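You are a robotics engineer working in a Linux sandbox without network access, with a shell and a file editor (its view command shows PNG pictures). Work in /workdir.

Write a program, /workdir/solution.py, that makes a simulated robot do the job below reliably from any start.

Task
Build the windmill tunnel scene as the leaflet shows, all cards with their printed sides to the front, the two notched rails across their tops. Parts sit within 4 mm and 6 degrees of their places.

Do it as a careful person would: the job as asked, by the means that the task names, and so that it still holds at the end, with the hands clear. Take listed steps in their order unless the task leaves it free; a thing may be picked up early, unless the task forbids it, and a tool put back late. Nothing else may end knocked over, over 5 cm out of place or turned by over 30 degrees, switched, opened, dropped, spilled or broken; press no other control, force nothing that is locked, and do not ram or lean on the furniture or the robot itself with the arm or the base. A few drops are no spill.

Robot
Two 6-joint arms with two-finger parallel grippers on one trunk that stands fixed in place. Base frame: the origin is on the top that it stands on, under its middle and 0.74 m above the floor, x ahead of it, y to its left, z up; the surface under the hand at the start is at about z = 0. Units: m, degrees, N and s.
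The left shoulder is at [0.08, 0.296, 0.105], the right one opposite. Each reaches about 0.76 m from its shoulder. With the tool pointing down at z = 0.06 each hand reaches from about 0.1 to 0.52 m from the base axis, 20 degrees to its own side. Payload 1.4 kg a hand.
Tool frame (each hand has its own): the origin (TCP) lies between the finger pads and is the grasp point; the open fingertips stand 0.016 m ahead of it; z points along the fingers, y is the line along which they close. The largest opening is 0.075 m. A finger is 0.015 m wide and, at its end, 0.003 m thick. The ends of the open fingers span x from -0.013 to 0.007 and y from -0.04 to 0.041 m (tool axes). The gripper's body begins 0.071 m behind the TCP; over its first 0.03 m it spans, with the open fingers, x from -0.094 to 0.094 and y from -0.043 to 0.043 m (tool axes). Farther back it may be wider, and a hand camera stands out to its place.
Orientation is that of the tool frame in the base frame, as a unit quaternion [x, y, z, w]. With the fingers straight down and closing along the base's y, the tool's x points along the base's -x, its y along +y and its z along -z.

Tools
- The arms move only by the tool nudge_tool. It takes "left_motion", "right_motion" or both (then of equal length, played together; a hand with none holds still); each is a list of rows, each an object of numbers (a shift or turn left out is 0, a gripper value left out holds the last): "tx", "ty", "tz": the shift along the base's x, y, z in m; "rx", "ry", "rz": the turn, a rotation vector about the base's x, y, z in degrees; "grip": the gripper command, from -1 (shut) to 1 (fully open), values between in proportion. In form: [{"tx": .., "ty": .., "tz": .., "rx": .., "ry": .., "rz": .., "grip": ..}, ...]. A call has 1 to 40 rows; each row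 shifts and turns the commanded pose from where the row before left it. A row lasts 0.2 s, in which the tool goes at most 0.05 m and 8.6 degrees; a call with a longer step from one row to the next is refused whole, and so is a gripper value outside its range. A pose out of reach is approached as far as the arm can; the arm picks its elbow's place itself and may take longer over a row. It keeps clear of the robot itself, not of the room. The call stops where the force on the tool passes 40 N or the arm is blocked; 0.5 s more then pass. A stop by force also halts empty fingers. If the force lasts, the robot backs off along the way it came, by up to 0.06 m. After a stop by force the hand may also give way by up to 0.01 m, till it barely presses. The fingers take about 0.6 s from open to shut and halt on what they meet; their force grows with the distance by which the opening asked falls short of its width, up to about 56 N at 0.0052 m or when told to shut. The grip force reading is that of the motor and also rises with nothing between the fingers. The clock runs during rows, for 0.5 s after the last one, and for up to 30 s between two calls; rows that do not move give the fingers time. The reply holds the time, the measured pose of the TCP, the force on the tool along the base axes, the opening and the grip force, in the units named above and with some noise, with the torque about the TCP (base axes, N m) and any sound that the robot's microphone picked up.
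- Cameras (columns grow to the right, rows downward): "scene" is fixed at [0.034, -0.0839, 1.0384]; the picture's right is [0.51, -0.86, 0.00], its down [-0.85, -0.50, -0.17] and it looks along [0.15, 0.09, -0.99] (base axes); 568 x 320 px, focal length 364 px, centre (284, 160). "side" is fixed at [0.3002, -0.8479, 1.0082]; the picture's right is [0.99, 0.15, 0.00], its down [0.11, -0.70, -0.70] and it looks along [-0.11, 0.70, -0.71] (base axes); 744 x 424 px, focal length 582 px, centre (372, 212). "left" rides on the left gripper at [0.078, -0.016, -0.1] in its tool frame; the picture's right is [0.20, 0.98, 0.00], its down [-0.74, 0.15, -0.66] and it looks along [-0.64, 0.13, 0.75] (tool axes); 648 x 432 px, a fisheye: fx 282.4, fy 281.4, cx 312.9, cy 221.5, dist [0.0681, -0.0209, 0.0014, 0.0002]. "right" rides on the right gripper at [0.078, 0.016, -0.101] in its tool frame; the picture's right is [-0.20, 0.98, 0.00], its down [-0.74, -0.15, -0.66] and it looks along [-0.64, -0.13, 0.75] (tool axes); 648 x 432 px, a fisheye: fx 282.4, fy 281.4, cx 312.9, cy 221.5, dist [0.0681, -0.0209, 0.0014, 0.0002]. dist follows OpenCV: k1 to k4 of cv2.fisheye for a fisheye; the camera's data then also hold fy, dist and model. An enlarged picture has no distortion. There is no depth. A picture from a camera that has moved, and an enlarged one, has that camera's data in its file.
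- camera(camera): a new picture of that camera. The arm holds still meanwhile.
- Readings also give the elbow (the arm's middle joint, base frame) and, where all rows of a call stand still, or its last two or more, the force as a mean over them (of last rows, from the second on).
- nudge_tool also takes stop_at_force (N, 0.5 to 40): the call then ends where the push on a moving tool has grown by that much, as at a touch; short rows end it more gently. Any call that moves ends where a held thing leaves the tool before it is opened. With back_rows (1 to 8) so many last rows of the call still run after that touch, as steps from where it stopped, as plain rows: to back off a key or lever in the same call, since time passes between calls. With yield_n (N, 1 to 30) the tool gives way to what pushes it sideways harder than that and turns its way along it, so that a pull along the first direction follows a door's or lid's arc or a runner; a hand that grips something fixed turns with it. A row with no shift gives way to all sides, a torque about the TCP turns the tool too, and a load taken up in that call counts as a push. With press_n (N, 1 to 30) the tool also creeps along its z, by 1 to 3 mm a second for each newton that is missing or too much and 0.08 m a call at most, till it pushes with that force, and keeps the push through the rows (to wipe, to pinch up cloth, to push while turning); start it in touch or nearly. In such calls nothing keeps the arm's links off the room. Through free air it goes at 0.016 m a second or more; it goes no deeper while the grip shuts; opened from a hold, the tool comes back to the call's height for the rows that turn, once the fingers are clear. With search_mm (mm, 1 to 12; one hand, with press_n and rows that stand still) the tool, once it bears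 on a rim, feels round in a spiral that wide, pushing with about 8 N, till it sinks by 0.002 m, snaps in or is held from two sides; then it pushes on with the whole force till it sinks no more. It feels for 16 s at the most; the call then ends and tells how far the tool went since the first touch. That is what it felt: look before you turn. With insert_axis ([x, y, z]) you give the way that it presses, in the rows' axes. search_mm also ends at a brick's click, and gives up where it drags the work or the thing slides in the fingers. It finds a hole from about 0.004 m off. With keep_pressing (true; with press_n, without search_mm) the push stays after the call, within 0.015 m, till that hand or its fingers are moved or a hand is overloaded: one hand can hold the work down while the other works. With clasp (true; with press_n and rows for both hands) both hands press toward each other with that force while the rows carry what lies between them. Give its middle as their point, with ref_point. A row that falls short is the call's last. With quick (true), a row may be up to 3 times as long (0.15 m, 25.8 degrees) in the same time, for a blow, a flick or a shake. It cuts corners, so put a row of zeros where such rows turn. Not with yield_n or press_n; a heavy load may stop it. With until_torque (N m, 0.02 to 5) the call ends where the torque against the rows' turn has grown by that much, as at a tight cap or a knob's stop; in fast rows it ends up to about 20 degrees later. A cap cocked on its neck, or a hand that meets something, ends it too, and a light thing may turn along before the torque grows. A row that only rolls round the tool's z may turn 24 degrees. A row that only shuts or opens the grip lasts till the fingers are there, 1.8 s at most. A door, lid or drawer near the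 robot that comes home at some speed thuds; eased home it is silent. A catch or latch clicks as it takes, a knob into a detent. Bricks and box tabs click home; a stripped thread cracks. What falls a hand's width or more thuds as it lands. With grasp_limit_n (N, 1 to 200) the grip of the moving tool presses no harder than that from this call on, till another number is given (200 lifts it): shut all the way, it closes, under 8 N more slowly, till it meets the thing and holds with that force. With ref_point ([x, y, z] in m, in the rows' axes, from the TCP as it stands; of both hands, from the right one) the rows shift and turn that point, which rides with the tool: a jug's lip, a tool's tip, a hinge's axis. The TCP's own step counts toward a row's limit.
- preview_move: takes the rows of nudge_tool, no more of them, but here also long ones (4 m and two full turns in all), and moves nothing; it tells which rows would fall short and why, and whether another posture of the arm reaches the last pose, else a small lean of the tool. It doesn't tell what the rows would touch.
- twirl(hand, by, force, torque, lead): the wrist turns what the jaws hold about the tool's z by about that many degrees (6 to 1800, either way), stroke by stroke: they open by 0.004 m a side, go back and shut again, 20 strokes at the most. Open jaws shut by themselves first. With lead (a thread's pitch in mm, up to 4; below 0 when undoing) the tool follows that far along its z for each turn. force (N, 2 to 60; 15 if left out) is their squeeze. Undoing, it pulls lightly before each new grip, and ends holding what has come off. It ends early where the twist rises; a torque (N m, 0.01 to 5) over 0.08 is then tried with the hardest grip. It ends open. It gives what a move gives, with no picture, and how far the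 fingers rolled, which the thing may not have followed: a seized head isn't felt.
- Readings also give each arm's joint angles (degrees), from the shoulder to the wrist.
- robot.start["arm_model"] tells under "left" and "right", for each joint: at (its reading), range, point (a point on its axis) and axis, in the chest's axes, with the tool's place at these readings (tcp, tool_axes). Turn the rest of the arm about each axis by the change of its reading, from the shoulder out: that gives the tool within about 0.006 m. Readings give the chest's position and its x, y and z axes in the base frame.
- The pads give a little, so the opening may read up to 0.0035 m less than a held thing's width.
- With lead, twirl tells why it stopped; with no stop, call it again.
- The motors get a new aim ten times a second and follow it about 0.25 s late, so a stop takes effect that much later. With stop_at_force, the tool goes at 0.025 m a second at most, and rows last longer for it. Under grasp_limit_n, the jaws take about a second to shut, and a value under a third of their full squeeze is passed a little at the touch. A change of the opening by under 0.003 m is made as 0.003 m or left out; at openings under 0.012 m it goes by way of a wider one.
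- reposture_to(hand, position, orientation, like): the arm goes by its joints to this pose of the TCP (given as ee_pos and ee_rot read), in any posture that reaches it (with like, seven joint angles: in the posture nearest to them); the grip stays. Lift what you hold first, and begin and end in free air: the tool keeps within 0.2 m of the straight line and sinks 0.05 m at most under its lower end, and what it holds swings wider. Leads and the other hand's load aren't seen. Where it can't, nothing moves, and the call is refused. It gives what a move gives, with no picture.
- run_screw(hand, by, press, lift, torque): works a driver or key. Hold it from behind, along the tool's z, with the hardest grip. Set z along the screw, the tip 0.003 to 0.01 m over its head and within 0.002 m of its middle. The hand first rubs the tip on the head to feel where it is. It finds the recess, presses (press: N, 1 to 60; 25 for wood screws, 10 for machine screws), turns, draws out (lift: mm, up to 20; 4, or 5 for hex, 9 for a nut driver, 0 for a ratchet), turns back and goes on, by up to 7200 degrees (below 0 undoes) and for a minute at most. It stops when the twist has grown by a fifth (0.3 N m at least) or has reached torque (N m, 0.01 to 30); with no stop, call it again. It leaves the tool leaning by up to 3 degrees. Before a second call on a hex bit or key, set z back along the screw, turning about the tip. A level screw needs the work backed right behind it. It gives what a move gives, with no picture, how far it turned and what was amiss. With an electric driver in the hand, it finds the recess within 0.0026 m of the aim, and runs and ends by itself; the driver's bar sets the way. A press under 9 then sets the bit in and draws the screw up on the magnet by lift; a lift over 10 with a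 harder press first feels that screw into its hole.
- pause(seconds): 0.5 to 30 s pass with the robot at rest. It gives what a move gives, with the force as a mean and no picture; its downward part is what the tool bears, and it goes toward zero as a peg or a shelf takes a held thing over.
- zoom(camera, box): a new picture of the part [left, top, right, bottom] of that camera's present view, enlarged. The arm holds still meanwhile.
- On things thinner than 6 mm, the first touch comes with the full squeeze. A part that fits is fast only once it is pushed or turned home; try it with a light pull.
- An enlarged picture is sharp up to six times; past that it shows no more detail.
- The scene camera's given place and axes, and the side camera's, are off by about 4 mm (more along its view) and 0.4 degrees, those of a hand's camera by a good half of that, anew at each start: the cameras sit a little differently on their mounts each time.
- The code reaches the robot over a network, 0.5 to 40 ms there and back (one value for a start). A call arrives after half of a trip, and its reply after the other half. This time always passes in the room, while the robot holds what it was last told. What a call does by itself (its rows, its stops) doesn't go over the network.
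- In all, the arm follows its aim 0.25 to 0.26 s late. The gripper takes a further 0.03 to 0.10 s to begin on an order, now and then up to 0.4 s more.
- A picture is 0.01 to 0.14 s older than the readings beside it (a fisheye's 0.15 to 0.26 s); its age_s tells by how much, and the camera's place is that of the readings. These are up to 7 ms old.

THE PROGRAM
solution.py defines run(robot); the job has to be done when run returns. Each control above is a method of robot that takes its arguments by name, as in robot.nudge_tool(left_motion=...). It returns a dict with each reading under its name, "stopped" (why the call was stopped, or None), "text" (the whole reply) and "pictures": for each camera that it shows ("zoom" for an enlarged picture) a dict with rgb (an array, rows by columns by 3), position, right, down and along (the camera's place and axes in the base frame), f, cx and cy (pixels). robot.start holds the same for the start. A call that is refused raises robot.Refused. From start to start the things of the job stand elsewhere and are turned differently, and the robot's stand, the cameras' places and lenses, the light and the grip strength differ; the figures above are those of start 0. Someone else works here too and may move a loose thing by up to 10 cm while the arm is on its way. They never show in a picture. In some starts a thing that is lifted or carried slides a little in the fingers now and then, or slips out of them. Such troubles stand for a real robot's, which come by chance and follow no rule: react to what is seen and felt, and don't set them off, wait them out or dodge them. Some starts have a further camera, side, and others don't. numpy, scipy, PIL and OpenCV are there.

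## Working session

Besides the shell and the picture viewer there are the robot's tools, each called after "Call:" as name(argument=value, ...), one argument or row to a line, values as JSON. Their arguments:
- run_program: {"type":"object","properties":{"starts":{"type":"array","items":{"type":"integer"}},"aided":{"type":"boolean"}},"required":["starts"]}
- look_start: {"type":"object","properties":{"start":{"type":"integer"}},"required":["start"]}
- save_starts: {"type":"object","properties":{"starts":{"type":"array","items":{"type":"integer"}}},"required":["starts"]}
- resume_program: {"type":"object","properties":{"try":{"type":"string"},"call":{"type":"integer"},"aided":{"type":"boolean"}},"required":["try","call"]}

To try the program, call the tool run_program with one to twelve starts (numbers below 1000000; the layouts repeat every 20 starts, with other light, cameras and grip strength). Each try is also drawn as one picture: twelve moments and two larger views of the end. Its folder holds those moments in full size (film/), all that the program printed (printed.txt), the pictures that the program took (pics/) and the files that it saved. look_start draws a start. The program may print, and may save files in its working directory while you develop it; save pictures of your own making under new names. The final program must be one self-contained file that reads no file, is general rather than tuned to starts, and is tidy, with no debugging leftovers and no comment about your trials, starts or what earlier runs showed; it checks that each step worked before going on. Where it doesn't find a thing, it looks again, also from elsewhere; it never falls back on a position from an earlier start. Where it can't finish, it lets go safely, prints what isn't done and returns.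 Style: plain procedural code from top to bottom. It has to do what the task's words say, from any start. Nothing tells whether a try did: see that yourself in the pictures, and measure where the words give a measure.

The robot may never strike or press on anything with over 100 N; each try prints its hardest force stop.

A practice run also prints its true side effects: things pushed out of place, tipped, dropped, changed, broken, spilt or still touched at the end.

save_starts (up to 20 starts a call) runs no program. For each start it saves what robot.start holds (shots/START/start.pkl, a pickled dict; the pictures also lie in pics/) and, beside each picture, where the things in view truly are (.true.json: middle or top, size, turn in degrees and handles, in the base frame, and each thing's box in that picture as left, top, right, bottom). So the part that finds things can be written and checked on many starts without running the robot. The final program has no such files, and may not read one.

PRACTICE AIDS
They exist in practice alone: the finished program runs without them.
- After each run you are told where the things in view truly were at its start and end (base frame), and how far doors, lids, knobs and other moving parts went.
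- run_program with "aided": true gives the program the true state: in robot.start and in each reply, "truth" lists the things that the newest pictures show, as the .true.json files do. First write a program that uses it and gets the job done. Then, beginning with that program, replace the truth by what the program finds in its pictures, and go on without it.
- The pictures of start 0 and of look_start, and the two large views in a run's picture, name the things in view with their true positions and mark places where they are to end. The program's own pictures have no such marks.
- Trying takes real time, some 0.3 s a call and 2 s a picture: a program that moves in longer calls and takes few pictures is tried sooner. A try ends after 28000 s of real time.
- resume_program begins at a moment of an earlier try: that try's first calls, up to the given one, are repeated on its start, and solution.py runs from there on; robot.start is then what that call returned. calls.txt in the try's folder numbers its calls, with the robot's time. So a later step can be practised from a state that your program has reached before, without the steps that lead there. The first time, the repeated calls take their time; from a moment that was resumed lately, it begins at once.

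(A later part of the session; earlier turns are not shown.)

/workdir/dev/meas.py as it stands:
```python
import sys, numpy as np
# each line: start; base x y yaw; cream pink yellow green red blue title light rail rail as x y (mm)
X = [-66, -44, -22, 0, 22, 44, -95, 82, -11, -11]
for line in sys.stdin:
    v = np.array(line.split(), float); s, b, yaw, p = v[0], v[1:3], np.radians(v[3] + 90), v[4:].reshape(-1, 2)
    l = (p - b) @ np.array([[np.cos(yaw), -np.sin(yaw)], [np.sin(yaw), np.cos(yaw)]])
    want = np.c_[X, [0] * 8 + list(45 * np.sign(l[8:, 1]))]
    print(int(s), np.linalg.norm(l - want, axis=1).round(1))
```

Call:
run_program(
  starts=[93,63,132,133,134,135,136,138,140,142,148,153],
)

```text
start 93: the program ran to its end; ended at 954 s after 685 calls; force stops 0; side effects: none; picture: runs/039_start93/film.png
truly, at the start (base frame, m): slotted base middle [0.375, 0.1, 0.012], turned -84.0 degrees; cream arch card middle [0.474, 0.314, 0.063], turned -89.0 degrees; pink tulip card middle [0.446, -0.128, 0.063], turned -108.0 degrees; yellow fence card middle [0.402, 0.313, 0.063], turned -89.0 degrees; green tree card middle [0.48, -0.14, 0.063], turned -108.0 degrees; red windmill card middle [0.412, -0.117, 0.063], turned -108.0 degrees; blue sky card middle [0.438, 0.313, 0.063], turned -89.0 degrees; white title card middle [0.376, -0.105, 0.023], turned -108.0 degrees; battery tea light middle [0.146, 0.068, 0.018], turned -102.0 degrees; notched top rail middle [0.187, 0.29, 0.012], turned -36.0 degrees; notched top rail middle [0.295, 0.295, 0.012], turned -5.0 degrees; spacing stick middle [0.36, -0.29, 0.007], turned 0.0 degrees; spacing stick middle [0.36, -0.345, 0.007], turned 0.0 degrees; letter d block middle [0.365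, -0.417, 0.012], turned -90.0 degrees; letter t block middle [0.44, -0.417, 0.012], turned -90.0 degrees; card rack middle [0.439, 0.313, 0.01], turned -89.0 degrees
truly, at the end (base frame, m): slotted base middle [0.375, 0.101, 0.012], turned -84.0 degrees; cream arch card middle [0.31, 0.092, 0.066], turned -84.0 degrees; pink tulip card middle [0.331, 0.095, 0.066], turned -84.0 degrees; yellow fence card middle [0.353, 0.097, 0.066], turned -84.0 degrees; green tree card middle [0.375, 0.1, 0.066], turned -84.0 degrees; red windmill card middle [0.397, 0.103, 0.066], turned -84.0 degrees; blue sky card middle [0.419, 0.105, 0.066], turned -84.0 degrees; white title card middle [0.281, 0.09, 0.026], turned -84.0 degrees; battery tea light middle [0.456, 0.11, 0.033], turned -135.0 degrees; notched top rail middle [0.359, 0.144, 0.121], turned -83.0 degrees; notched top rail middle [0.369, 0.054, 0.121], turned -84.0 degrees; red clamp bar middle [0.238, -0.63, 0.005], turned -90.0 degrees; brad tin middle [0.305, 0.655, 0.008], turned -80.0 degrees; letter e block middle [0.29, -0.485, 0.012], turned -90.0 degrees; fern stamp middle [0.305, 0.74, 0.009], turned -96.0 degrees; letter n block middle [0.29, -0.417, 0.012], turned -90.0 degrees
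The scene is built.

start 63: the program ran to its end; ended at 935 s after 659 calls; force stops 0; side effects: none; picture: runs/039_start63/film.png
truly, at the start (base frame, m): slotted base middle [0.221, 0.113, 0.012], turned -87.0 degrees; cream arch card middle [0.45, 0.279, 0.063], turned -96.0 degrees; pink tulip card middle [0.41, -0.121, 0.063], turned -100.0 degrees; yellow fence card middle [0.379, 0.286, 0.063], turned -96.0 degrees; green tree card middle [0.446, -0.127, 0.063], turned -100.0 degrees; red windmill card middle [0.375, -0.115, 0.063], turned -100.0 degrees; blue sky card middle [0.414, 0.283, 0.063], turned -96.0 degrees; white title card middle [0.337, -0.108, 0.023], turned -100.0 degrees; battery tea light middle [0.204, -0.025, 0.018], turned -104.0 degrees; notched top rail middle [0.186, 0.285, 0.012], turned -8.0 degrees; notched top rail middle [0.274, 0.294, 0.012], turned 9.0 degrees; spacing stick middle [0.36, -0.29, 0.007], turned 0.0 degrees; spacing stick middle [0.36, -0.345, 0.007], turned 0.0 degrees; card rack middle [0.416, 0.283, 0.01], turned -96.0 degrees; letter d block middle [0.365, -0.417, 0.012], turned -90.0 degrees; letter t block middle [0.44, -0.417, 0.012], turned -90.0 degrees
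truly, at the end (base frame, m): slotted base middle [0.221, 0.113, 0.012], turned -87.0 degrees; cream arch card middle [0.155, 0.109, 0.066], turned -87.0 degrees; pink tulip card middle [0.177, 0.11, 0.066], turned -87.0 degrees; yellow fence card middle [0.199, 0.112, 0.066], turned -87.0 degrees; green tree card middle [0.221, 0.113, 0.066], turned -87.0 degrees; red windmill card middle [0.243, 0.114, 0.066], turned -87.0 degrees; blue sky card middle [0.265, 0.115, 0.066], turned -87.0 degrees; white title card middle [0.126, 0.108, 0.026], turned -87.0 degrees; battery tea light middle [0.303, 0.117, 0.033], turned 119.0 degrees; notched top rail middle [0.213, 0.067, 0.121], turned 93.0 degrees; notched top rail middle [0.208, 0.157, 0.121], turned 93.0 degrees; red clamp bar middle [0.238, -0.63, 0.005], turned -90.0 degrees; thumb nut middle [0.227, -0.48, 0.006], turned 90.0 degrees; letter e block middle [0.29, -0.485, 0.012], turned -90.0 degrees; brad tin middle [0.305, 0.655, 0.008], turned -80.0 degrees; letter n block middle [0.29, -0.417, 0.012], turned -90.0 degrees
The scene is built.

start 132: the program ran to its end; ended at 1003 s after 758 calls; force stops 0; side effects: none; picture: runs/039_start132/film.png
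truly, at the start (base frame, m): slotted base middle [0.335, 0.102, 0.012], turned -83.0 degrees; cream arch card middle [0.429, 0.312, 0.063], turned -94.0 degrees; pink tulip card middle [0.368, -0.085, 0.063], turned -94.0 degrees; yellow fence card middle [0.357, 0.318, 0.063], turned -94.0 degrees; green tree card middle [0.404, -0.087, 0.063], turned -94.0 degrees; red windmill card middle [0.332, -0.082, 0.063], turned -94.0 degrees; blue sky card middle [0.393, 0.315, 0.063], turned -94.0 degrees; white title card middle [0.294, -0.079, 0.023], turned -94.0 degrees; battery tea light middle [0.139, 0.123, 0.018], turned 2.0 degrees; notched top rail middle [0.129, 0.234, 0.012], turned 0.0 degrees; notched top rail middle [0.191, 0.238, 0.012], turned 5.0 degrees; spacing stick middle [0.36, -0.29, 0.007], turned 0.0 degrees; spacing stick middle [0.36, -0.345, 0.007], turned 0.0 degrees; card rack middle [0.395, 0.315, 0.01], turned -94.0 degrees; letter d block middle [0.365, -0.417, 0.012], turned -90.0 degrees; letter t block middle [0.44, -0.417, 0.012], turned -90.0 degrees
truly, at the end (base frame, m): slotted base middle [0.335, 0.102, 0.012], turned -83.0 degrees; cream arch card middle [0.27, 0.094, 0.066], turned -83.0 degrees; pink tulip card middle [0.292, 0.096, 0.066], turned -83.0 degrees; yellow fence card middle [0.314, 0.099, 0.066], turned -83.0 degrees; green tree card middle [0.335, 0.101, 0.066], turned -83.0 degrees; red windmill card middle [0.357, 0.104, 0.066], turned -83.0 degrees; blue sky card middle [0.379, 0.107, 0.066], turned -83.0 degrees; white title card middle [0.241, 0.091, 0.026], turned -83.0 degrees; battery tea light middle [0.416, 0.111, 0.033], turned 129.0 degrees; notched top rail middle [0.33, 0.055, 0.121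], turned -83.0 degrees; notched top rail middle [0.319, 0.144, 0.121], turned 97.0 degrees; red clamp bar middle [0.238, -0.63, 0.005], turned -90.0 degrees; thumb nut middle [0.227, -0.48, 0.006], turned 90.0 degrees; brad tin middle [0.305, 0.655, 0.008], turned -80.0 degrees; letter e block middle [0.29, -0.485, 0.012], turned -90.0 degrees; letter n block middle [0.29, -0.417, 0.012], turned -90.0 degrees
The scene is built.

start 133: the program ran to its end; ended at 1024 s after 773 calls; force stops 0; side effects: none; picture: runs/039_start133/film.png
truly, at the start (base frame, m): slotted base middle [0.375, 0.1, 0.012], turned -84.0 degrees; cream arch card middle [0.474, 0.314, 0.063], turned -89.0 degrees; pink tulip card middle [0.446, -0.128, 0.063], turned -108.0 degrees; yellow fence card middle [0.402, 0.313, 0.063], turned -89.0 degrees; green tree card middle [0.48, -0.14, 0.063], turned -108.0 degrees; red windmill card middle [0.412, -0.117, 0.063], turned -108.0 degrees; blue sky card middle [0.438, 0.313, 0.063], turned -89.0 degrees; white title card middle [0.376, -0.105, 0.023], turned -108.0 degrees; battery tea light middle [0.146, 0.068, 0.018], turned -102.0 degrees; notched top rail middle [0.187, 0.29, 0.012], turned -36.0 degrees; notched top rail middle [0.295, 0.295, 0.012], turned -5.0 degrees; spacing stick middle [0.36, -0.29, 0.007], turned 0.0 degrees; spacing stick middle [0.36, -0.345, 0.007], turned 0.0 degrees; letter d block middle [0.365, -0.417, 0.012], turned -90.0 degrees; letter t block middle [0.44, -0.417, 0.012], turned -90.0 degrees; card rack middle [0.439, 0.313, 0.01], turned -89.0 degrees
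truly, at the end (base frame, m): slotted base middle [0.375, 0.101, 0.012], turned -84.0 degrees; cream arch card middle [0.31, 0.093, 0.066], turned -83.0 degrees; pink tulip card middle [0.331, 0.095, 0.066], turned -83.0 degrees; yellow fence card middle [0.353, 0.098, 0.066], turned -83.0 degrees; green tree card middle [0.375, 0.1, 0.066], turned -84.0 degrees; red windmill card middle [0.397, 0.103, 0.066], turned -83.0 degrees; blue sky card middle [0.419, 0.105, 0.066], turned -83.0 degrees; white title card middle [0.281, 0.09, 0.026], turned -84.0 degrees; battery tea light middle [0.456, 0.11, 0.033], turned -136.0 degrees; notched top rail middle [0.359, 0.143, 0.121], turned -84.0 degrees; notched top rail middle [0.37, 0.054, 0.121], turned -84.0 degrees; red clamp bar middle [0.238, -0.63, 0.005], turned -90.0 degrees; thumb nut middle [0.227, -0.48, 0.006], turned 90.0 degrees; brad tin middle [0.305, 0.655, 0.008], turned -80.0 degrees; letter e block middle [0.29, -0.485, 0.012], turned -90.0 degrees; fern stamp middle [0.305, 0.74, 0.009], turned -96.0 degrees
The scene is built.

start 134: the program ran to its end; ended at 918 s after 664 calls; force stops 0; side effects: none; picture: runs/039_start134/film.png
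truly, at the start (base frame, m): slotted base middle [0.4, 0.101, 0.012], turned -85.0 degrees; cream arch card middle [0.445, 0.282, 0.063], turned -92.0 degrees; pink tulip card middle [0.426, -0.118, 0.063], turned -65.0 degrees; yellow fence card middle [0.373, 0.285, 0.063], turned -92.0 degrees; green tree card middle [0.458, -0.102, 0.063], turned -65.0 degrees; red windmill card middle [0.393, -0.133, 0.063], turned -65.0 degrees; blue sky card middle [0.409, 0.284, 0.063], turned -92.0 degrees; white title card middle [0.359, -0.149, 0.023], turned -65.0 degrees; battery tea light middle [0.155, 0.098, 0.018], turned -91.0 degrees; notched top rail middle [0.219, 0.293, 0.012], turned 28.0 degrees; notched top rail middle [0.31, 0.319, 0.012], turned 6.0 degrees; spacing stick middle [0.36, -0.29, 0.007], turned 0.0 degrees; spacing stick middle [0.36, -0.345, 0.007], turned 0.0 degrees; card rack middle [0.411, 0.283, 0.01], turned -92.0 degrees; letter d block middle [0.365, -0.417, 0.012], turned -90.0 degrees; letter t block middle [0.44, -0.417, 0.012], turned -90.0 degrees
truly, at the end (base frame, m): slotted base middle [0.4, 0.101, 0.012], turned -85.0 degrees; cream arch card middle [0.334, 0.095, 0.066], turned -85.0 degrees; pink tulip card middle [0.356, 0.097, 0.066], turned -85.0 degrees; yellow fence card middle [0.378, 0.099, 0.066], turned -85.0 degrees; green tree card middle [0.4, 0.101, 0.066], turned -85.0 degrees; red windmill card middle [0.422, 0.103, 0.066], turned -85.0 degrees; blue sky card middle [0.444, 0.105, 0.066], turned -85.0 degrees; white title card middle [0.305, 0.093, 0.026], turned -85.0 degrees; battery tea light middle [0.48, 0.109, 0.033], turned -25.0 degrees; notched top rail middle [0.385, 0.144, 0.121], turned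 95.0 degrees; notched top rail middle [0.393, 0.055, 0.121], turned -85.0 degrees; red clamp bar middle [0.238, -0.63, 0.005], turned -90.0 degrees; thumb nut middle [0.227, -0.48, 0.006], turned 90.0 degrees; letter e block middle [0.29, -0.485, 0.012], turned -90.0 degrees; brad tin middle [0.305, 0.655, 0.008], turned -80.0 degrees; letter n block middle [0.29, -0.417, 0.012], turned -90.0 degrees
The scene is built.

start 135: the program ran to its end; ended at 1017 s after 770 calls; force stops 0; side effects: none; picture: runs/039_start135/film.png
truly, at the start (base frame, m): slotted base middle [0.362, 0.125, 0.012], turned -86.0 degrees; cream arch card middle [0.459, 0.348, 0.063], turned -89.0 degrees; pink tulip card middle [0.369, -0.093, 0.063], turned -120.0 degrees; yellow fence card middle [0.387, 0.346, 0.063], turned -89.0 degrees; green tree card middle [0.4, -0.111, 0.063], turned -120.0 degrees; red windmill card middle [0.338, -0.075, 0.063], turned -120.0 degrees; blue sky card middle [0.423, 0.347, 0.063], turned -89.0 degrees; white title card middle [0.305, -0.056, 0.023], turned -120.0 degrees; battery tea light middle [0.158, 0.074, 0.018], turned 135.0 degrees; notched top rail middle [0.173, 0.278, 0.012], turned 2.0 degrees; notched top rail middle [0.25, 0.299, 0.012], turned -169.0 degrees; spacing stick middle [0.36, -0.295, 0.007], turned 0.0 degrees; spacing stick middle [0.36, -0.24, 0.007], turned 0.0 degrees; card rack middle [0.425, 0.347, 0.01], turned -89.0 degrees; letter d block middle [0.365, -0.367, 0.012], turned -90.0 degrees; letter t block middle [0.44, -0.367, 0.012], turned -90.0 degrees
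truly, at the end (base frame, m): slotted base middle [0.362, 0.125, 0.012], turned -86.0 degrees; cream arch card middle [0.297, 0.119, 0.066], turned -86.0 degrees; pink tulip card middle [0.318, 0.122, 0.066], turned -86.0 degrees; yellow fence card middle [0.34, 0.123, 0.066], turned -86.0 degrees; green tree card middle [0.362, 0.125, 0.066], turned -86.0 degrees; red windmill card middle [0.384, 0.126, 0.066], turned -86.0 degrees; blue sky card middle [0.406, 0.128, 0.066], turned -86.0 degrees; white title card middle [0.268, 0.117, 0.026], turned -86.0 degrees; battery tea light middle [0.443, 0.131, 0.033], turned 19.0 degrees; notched top rail middle [0.355, 0.079, 0.121], turned -86.0 degrees; notched top rail middle [0.348, 0.168, 0.121], turned -86.0 degrees; red clamp bar middle [0.238, -0.58, 0.005], turned -90.0 degrees; thumb nut middle [0.227, -0.43, 0.006], turned 90.0 degrees; letter e block middle [0.29, -0.435, 0.012], turned -90.0 degrees; brad tin middle [0.305, 0.705, 0.008], turned -80.0 degrees; letter n block middle [0.29, -0.367, 0.012], turned -90.0 degrees
The scene is built.

start 136: the program ran to its end; ended at 942 s after 683 calls; force stops 0; side effects: none; picture: runs/039_start136/film.png
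truly, at the start (base frame, m): slotted base middle [0.35, 0.089, 0.012], turned -86.0 degrees; cream arch card middle [0.437, 0.293, 0.063], turned -92.0 degrees; pink tulip card middle [0.434, -0.141, 0.063], turned -118.0 degrees; yellow fence card middle [0.365, 0.295, 0.063], turned -92.0 degrees; green tree card middle [0.466, -0.158, 0.063], turned -118.0 degrees; red windmill card middle [0.402, -0.124, 0.063], turned -118.0 degrees; blue sky card middle [0.401, 0.294, 0.063], turned -92.0 degrees; white title card middle [0.369, -0.106, 0.023], turned -118.0 degrees; battery tea light middle [0.201, -0.064, 0.018], turned -128.0 degrees; notched top rail middle [0.174, 0.159, 0.012], turned -9.0 degrees; notched top rail middle [0.268, 0.306, 0.012], turned 130.0 degrees; spacing stick middle [0.36, -0.29, 0.007], turned 0.0 degrees; spacing stick middle [0.36, -0.345, 0.007], turned 0.0 degrees; card rack middle [0.402, 0.294, 0.01], turned -92.0 degrees; letter d block middle [0.365, -0.417, 0.012], turned -90.0 degrees; letter t block middle [0.44, -0.417, 0.012], turned -90.0 degrees
truly, at the end (base frame, m): slotted base middle [0.35, 0.089, 0.012], turned -86.0 degrees; cream arch card middle [0.284, 0.083, 0.066], turned -86.0 degrees; pink tulip card middle [0.306, 0.085, 0.066], turned -86.0 degrees; yellow fence card middle [0.328, 0.087, 0.066], turned -86.0 degrees; green tree card middle [0.35, 0.088, 0.066], turned -86.0 degrees; red windmill card middle [0.372, 0.09, 0.066], turned -86.0 degrees; blue sky card middle [0.394, 0.092, 0.066], turned -86.0 degrees; white title card middle [0.255, 0.081, 0.026], turned -86.0 degrees; battery tea light middle [0.43, 0.095, 0.033], turned -104.0 degrees; notched top rail middle [0.336, 0.132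, 0.121], turned 94.0 degrees; notched top rail middle [0.342, 0.043, 0.121], turned 94.0 degrees; red clamp bar middle [0.238, -0.63, 0.005], turned -90.0 degrees; thumb nut middle [0.227, -0.48, 0.006], turned 90.0 degrees; brad tin middle [0.305, 0.655, 0.008], turned -80.0 degrees; letter e block middle [0.29, -0.485, 0.012], turned -90.0 degrees; fern stamp middle [0.305, 0.74, 0.009], turned -96.0 degrees
The scene is built.

start 138: the program ran to its end; ended at 1031 s after 764 calls; force stops 0; side effects: none; picture: runs/039_start138/film.png
truly, at the start (base frame, m): slotted base middle [0.332, 0.091, 0.012], turned -91.0 degrees; cream arch card middle [0.424, 0.284, 0.063], turned -99.0 degrees; pink tulip card middle [0.382, -0.137, 0.063], turned -80.0 degrees; yellow fence card middle [0.353, 0.295, 0.063], turned -99.0 degrees; green tree card middle [0.418, -0.131, 0.063], turned -80.0 degrees; red windmill card middle [0.347, -0.143, 0.063], turned -80.0 degrees; blue sky card middle [0.388, 0.29, 0.063], turned -99.0 degrees; white title card middle [0.31, -0.15, 0.023], turned -80.0 degrees; battery tea light middle [0.186, -0.083, 0.018], turned -97.0 degrees; notched top rail middle [0.201, 0.279, 0.012], turned 2.0 degrees; notched top rail middle [0.254, 0.297, 0.012], turned 5.0 degrees; spacing stick middle [0.36, -0.29, 0.007], turned 0.0 degrees; spacing stick middle [0.36, -0.345, 0.007], turned 0.0 degrees; card rack middle [0.39, 0.289, 0.01], turned -99.0 degrees; letter d block middle [0.365, -0.417, 0.012], turned -90.0 degrees; letter t block middle [0.44, -0.417, 0.012], turned -90.0 degrees
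truly, at the end (base frame, m): slotted base middle [0.332, 0.091, 0.012], turned -91.0 degrees; cream arch card middle [0.267, 0.092, 0.066], turned -91.0 degrees; pink tulip card middle [0.289, 0.091, 0.066], turned -91.0 degrees; yellow fence card middle [0.311, 0.091, 0.066], turned -91.0 degrees; green tree card middle [0.333, 0.09, 0.066], turned -91.0 degrees; red windmill card middle [0.355, 0.09, 0.066], turned -91.0 degrees; blue sky card middle [0.377, 0.089, 0.066], turned -92.0 degrees; white title card middle [0.238, 0.094, 0.026], turned -91.0 degrees; battery tea light middle [0.414, 0.089, 0.033], turned 121.0 degrees; notched top rail middle [0.323, 0.135, 0.121], turned -92.0 degrees; notched top rail middle [0.321, 0.045, 0.121], turned 88.0 degrees; red clamp bar middle [0.238, -0.63, 0.005], turned -90.0 degrees; thumb nut middle [0.227, -0.48, 0.006], turned 90.0 degrees; letter e block middle [0.29, -0.485, 0.012], turned -90.0 degrees; brad tin middle [0.305, 0.655, 0.008], turned -80.0 degrees; letter n block middle [0.29, -0.417, 0.012], turned -90.0 degrees
Setback: the rail 2 isn't all the way home
The scene is built.

start 140: the program ran to its end; ended at 973 s after 710 calls; force stops 0; side effects: none; picture: runs/039_start140/film.png
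truly, at the start (base frame, m): slotted base middle [0.353, 0.106, 0.012], turned -89.0 degrees; cream arch card middle [0.392, 0.311, 0.063], turned -67.0 degrees; pink tulip card middle [0.32, -0.136, 0.063], turned -56.0 degrees; yellow fence card middle [0.325, 0.284, 0.063], turned -67.0 degrees; green tree card middle [0.35, -0.116, 0.063], turned -56.0 degrees; red windmill card middle [0.291, -0.157, 0.063], turned -56.0 degrees; blue sky card middle [0.358, 0.298, 0.063], turned -67.0 degrees; white title card middle [0.26, -0.178, 0.023], turned -56.0 degrees; battery tea light middle [0.077, 0.074, 0.018], turned -74.0 degrees; notched top rail middle [0.161, 0.311, 0.012], turned 22.0 degrees; notched top rail middle [0.222, 0.279, 0.012], turned 1.0 degrees; card rack middle [0.36, 0.298, 0.01], turned -67.0 degrees; spacing stick middle [0.31, -0.29, 0.007], turned 0.0 degrees; spacing stick middle [0.31, -0.345, 0.007], turned 0.0 degrees; letter t block middle [0.39, -0.417, 0.012], turned -90.0 degrees; letter d block middle [0.315, -0.417, 0.012], turned -90.0 degrees
truly, at the end (base frame, m): slotted base middle [0.353, 0.106, 0.012], turned -89.0 degrees; cream arch card middle [0.287, 0.105, 0.066], turned -89.0 degrees; pink tulip card middle [0.309, 0.105, 0.066], turned -89.0 degrees; yellow fence card middle [0.331, 0.105, 0.066], turned -89.0 degrees; green tree card middle [0.353, 0.106, 0.066], turned -89.0 degrees; red windmill card middle [0.375, 0.106, 0.066], turned -89.0 degrees; blue sky card middle [0.397, 0.107, 0.066], turned -89.0 degrees; white title card middle [0.258, 0.104, 0.026], turned -89.0 degrees; battery tea light middle [0.434, 0.107, 0.033], turned -173.0 degrees; notched top rail middle [0.343, 0.061, 0.121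], turned -89.0 degrees; notched top rail middle [0.341, 0.15, 0.121], turned 91.0 degrees; red clamp bar middle [0.188, -0.63, 0.005], turned -90.0 degrees; thumb nut middle [0.177, -0.48, 0.006], turned 90.0 degrees; letter e block middle [0.24, -0.485, 0.012], turned -90.0 degrees; brad tin middle [0.255, 0.655, 0.008], turned -80.0 degrees; letter n block middle [0.24, -0.417, 0.012], turned -90.0 degrees
truly, parts that move: teal mailer right inner wall turns from 90 (shut) to 0 (open) degrees: -0 at the start, -0 to -0 on the way, -0 at the end
The scene is built.

start 142: the program ran to its end; ended at 1052 s after 828 calls; force stops 0; side effects: none; picture: runs/039_start142/film.png
truly, at the start (base frame, m): slotted base middle [0.382, 0.072, 0.012], turned -89.0 degrees; cream arch card middle [0.422, 0.277, 0.063], turned -87.0 degrees; pink tulip card middle [0.363, -0.132, 0.063], turned -103.0 degrees; yellow fence card middle [0.35, 0.273, 0.063], turned -87.0 degrees; green tree card middle [0.398, -0.14, 0.063], turned -103.0 degrees; red windmill card middle [0.328, -0.124, 0.063], turned -103.0 degrees; blue sky card middle [0.386, 0.275, 0.063], turned -87.0 degrees; white title card middle [0.291, -0.116, 0.023], turned -103.0 degrees; battery tea light middle [0.176, -0.065, 0.018], turned -136.0 degrees; notched top rail middle [0.194, 0.3, 0.012], turned 32.0 degrees; notched top rail middle [0.288, 0.28, 0.012], turned 178.0 degrees; card rack middle [0.388, 0.275, 0.01], turned -87.0 degrees; spacing stick middle [0.36, -0.29, 0.007], turned 0.0 degrees; spacing stick middle [0.36, -0.345, 0.007], turned 0.0 degrees; letter d block middle [0.365, -0.417, 0.012], turned -90.0 degrees; letter t block middle [0.44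, -0.417, 0.012], turned -90.0 degrees
truly, at the end (base frame, m): slotted base middle [0.382, 0.072, 0.012], turned -89.0 degrees; cream arch card middle [0.316, 0.071, 0.066], turned -89.0 degrees; pink tulip card middle [0.338, 0.071, 0.066], turned -89.0 degrees; yellow fence card middle [0.36, 0.071, 0.066], turned -89.0 degrees; green tree card middle [0.382, 0.072, 0.066], turned -89.0 degrees; red windmill card middle [0.404, 0.072, 0.066], turned -89.0 degrees; blue sky card middle [0.426, 0.072, 0.066], turned -89.0 degrees; white title card middle [0.287, 0.071, 0.026], turned -89.0 degrees; battery tea light middle [0.464, 0.073, 0.033], turned 65.0 degrees; notched top rail middle [0.372, 0.027, 0.121], turned 91.0 degrees; notched top rail middle [0.37, 0.116, 0.121], turned -89.0 degrees; red clamp bar middle [0.238, -0.63, 0.005], turned -90.0 degrees; thumb nut middle [0.227, -0.48, 0.006], turned 90.0 degrees; brad tin middle [0.305, 0.655, 0.008], turned -80.0 degrees; letter e block middle [0.29, -0.485, 0.012], turned -90.0 degrees; fern stamp middle [0.305, 0.74, 0.009], turned -96.0 degrees
The scene is built.

start 148: the program ran to its end; ended at 971 s after 689 calls; force stops 0; side effects: none; picture: runs/039_start148/film.png
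truly, at the start (base frame, m): slotted base middle [0.375, 0.133, 0.012], turned -82.0 degrees; cream arch card middle [0.434, 0.342, 0.063], turned -87.0 degrees; pink tulip card middle [0.361, -0.093, 0.063], turned -95.0 degrees; yellow fence card middle [0.362, 0.339, 0.063], turned -87.0 degrees; green tree card middle [0.397, -0.096, 0.063], turned -95.0 degrees; red windmill card middle [0.325, -0.09, 0.063], turned -95.0 degrees; blue sky card middle [0.398, 0.341, 0.063], turned -87.0 degrees; white title card middle [0.288, -0.087, 0.023], turned -95.0 degrees; battery tea light middle [0.164, 0.092, 0.018], turned 151.0 degrees; notched top rail middle [0.211, 0.276, 0.012], turned 7.0 degrees; notched top rail middle [0.294, 0.319, 0.012], turned 13.0 degrees; spacing stick middle [0.36, -0.295, 0.007], turned 0.0 degrees; spacing stick middle [0.36, -0.24, 0.007], turned 0.0 degrees; letter d block middle [0.365, -0.367, 0.012], turned -90.0 degrees; letter t block middle [0.44, -0.367, 0.012], turned -90.0 degrees; card rack middle [0.4, 0.341, 0.01], turned -87.0 degrees
truly, at the end (base frame, m): slotted base middle [0.375, 0.133, 0.012], turned -82.0 degrees; cream arch card middle [0.31, 0.123, 0.066], turned -81.0 degrees; pink tulip card middle [0.331, 0.126, 0.066], turned -81.0 degrees; yellow fence card middle [0.353, 0.129, 0.066], turned -82.0 degrees; green tree card middle [0.375, 0.132, 0.066], turned -82.0 degrees; red windmill card middle [0.397, 0.136, 0.066], turned -82.0 degrees; blue sky card middle [0.419, 0.138, 0.066], turned -82.0 degrees; white title card middle [0.281, 0.119, 0.026], turned -82.0 degrees; battery tea light middle [0.455, 0.144, 0.033], turned 118.0 degrees; notched top rail middle [0.371, 0.086, 0.121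], turned 99.0 degrees; notched top rail middle [0.358, 0.175, 0.121], turned 98.0 degrees; red clamp bar middle [0.238, -0.58, 0.005], turned -90.0 degrees; thumb nut middle [0.227, -0.43, 0.006], turned 90.0 degrees; brad tin middle [0.305, 0.705, 0.008], turned -80.0 degrees; letter e block middle [0.29, -0.435, 0.012], turned -90.0 degrees; letter n block middle [0.29, -0.367, 0.012], turned -90.0 degrees
The scene is built.

start 153: the program ran to its end; ended at 1004 s after 749 calls; force stops 0; side effects: none; picture: runs/039_start153/film.png
truly, at the start (base frame, m): slotted base middle [0.375, 0.1, 0.012], turned -84.0 degrees; cream arch card middle [0.474, 0.314, 0.063], turned -89.0 degrees; pink tulip card middle [0.446, -0.128, 0.063], turned -108.0 degrees; yellow fence card middle [0.402, 0.313, 0.063], turned -89.0 degrees; green tree card middle [0.48, -0.14, 0.063], turned -108.0 degrees; red windmill card middle [0.412, -0.117, 0.063], turned -108.0 degrees; blue sky card middle [0.438, 0.313, 0.063], turned -89.0 degrees; white title card middle [0.376, -0.105, 0.023], turned -108.0 degrees; battery tea light middle [0.146, 0.068, 0.018], turned -102.0 degrees; notched top rail middle [0.187, 0.29, 0.012], turned -36.0 degrees; notched top rail middle [0.295, 0.295, 0.012], turned -5.0 degrees; spacing stick middle [0.36, -0.29, 0.007], turned 0.0 degrees; spacing stick middle [0.36, -0.345, 0.007], turned 0.0 degrees; letter d block middle [0.365, -0.417, 0.012], turned -90.0 degrees; letter t block middle [0.44, -0.417, 0.012], turned -90.0 degrees; card rack middle [0.439, 0.313, 0.01], turned -89.0 degrees
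truly, at the end (base frame, m): slotted base middle [0.375, 0.101, 0.012], turned -84.0 degrees; cream arch card middle [0.309, 0.093, 0.066], turned -84.0 degrees; pink tulip card middle [0.331, 0.095, 0.066], turned -84.0 degrees; yellow fence card middle [0.353, 0.098, 0.066], turned -84.0 degrees; green tree card middle [0.375, 0.101, 0.066], turned -84.0 degrees; red windmill card middle [0.397, 0.103, 0.066], turned -84.0 degrees; blue sky card middle [0.419, 0.105, 0.066], turned -84.0 degrees; white title card middle [0.281, 0.09, 0.026], turned -84.0 degrees; battery tea light middle [0.456, 0.11, 0.033], turned 146.0 degrees; notched top rail middle [0.359, 0.144, 0.121], turned -84.0 degrees; notched top rail middle [0.369, 0.054, 0.121], turned -84.0 degrees; red clamp bar middle [0.238, -0.63, 0.005], turned -90.0 degrees; thumb nut middle [0.227, -0.48, 0.006], turned 90.0 degrees; brad tin middle [0.305, 0.655, 0.008], turned -80.0 degrees; letter e block middle [0.29, -0.485, 0.012], turned -90.0 degrees; fern stamp middle [0.305, 0.74, 0.009], turned -96.0 degrees
Setback: the light isn't where it was
The scene is built.
```

```bash
cd /workdir
python3 dev/meas.py <<'EOF'
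93 375 101 -84 310 92 331 95 353 97 375 100 397 103 419 105 281 90 456 110 359 144 369 54
63 221 113 -87 155 109 177 110 199 112 221 113 243 114 265 115 126 108 303 117 213 67 208 157
132 335 102 -83 270 94 292 96 314 99 335 101 357 104 379 107 241 91 416 111 330 55 319 144
133 375 101 -84 310 93 331 95 353 98 375 100 397 103 419 105 281 90 456 110 359 143 370 54
134 400 101 -85 334 95 356 97 378 99 400 101 422 103 444 105 305 93 480 109 385 144 393 55
135 362 125 -86 297 119 318 122 340 123 362 125 384 126 406 128 268 117 443 131 355 79 348 168
136 350 89 -86 284 83 306 85 328 87 350 88 372 90 394 92 255 81 430 95 336 132 342 43
138 332 91 -91 267 92 289 91 311 91 333 90 355 90 377 89 238 94 414 89 323 135 321 45
140 353 106 -89 287 105 309 105 331 105 353 106 375 106 397 107 258 104 434 107 343 61 341 150
142 382 72 -89 316 71 338 71 360 71 382 72 404 72 426 72 287 71 464 73 372 27 370 116
148 375 133 -82 310 123 331 126 353 129 375 132 397 136 419 138 281 119 455 144 371 86 358 175
153 375 101 -84 309 93 331 95 353 98 375 101 397 103 419 105 281 90 456 110 359 144 369 54
EOF
rm -rf runs/039_start{93,63,132,133,134,135,136,140,142,148}/pics
```

```text
93 [2.2 1.4 1.7 1.  0.3 0.6 1.2 0.7 0.7 1.1]
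63 [0.6 0.7 0.2 0.  0.2 0.3 0.1 0.3 0.8 0.5]
132 [0.5 0.9 0.9 1.  0.7 0.5 0.6 1.1 1.1 1.4]
133 [1.3 1.4 0.7 1.  0.3 0.6 1.2 0.7 1.6 1.7]
134 [0.4 0.2 0.1 0.  0.1 0.2 0.5 1.9 0.9 0.2]
135 [1.6 0.1 0.5 0.  0.5 0.1 1.6 0.8 0.9 1.1]
136 [1.4 0.9 0.5 1.  0.5 0.1 1.4 1.8 1.1 0.4]
138 [1.  1.3 1.1 1.4 1.2 1.6 1.7 0.6 1.7 1.4]
140 [0.2 0.2 0.6 0.  0.4 0.2 0.3 1.1 0.3 0.8]
142 [0.2 0.2 0.6 0.  0.4 0.8 0.7 0.4 0.3 0.8]
148 [0.9 1.  1.  1.  0.2 1.2 0.8 1.3 1.1 1. ]
153 [1.2 1.4 0.7 0.  0.3 0.6 1.2 0.7 0.7 1.1]
```

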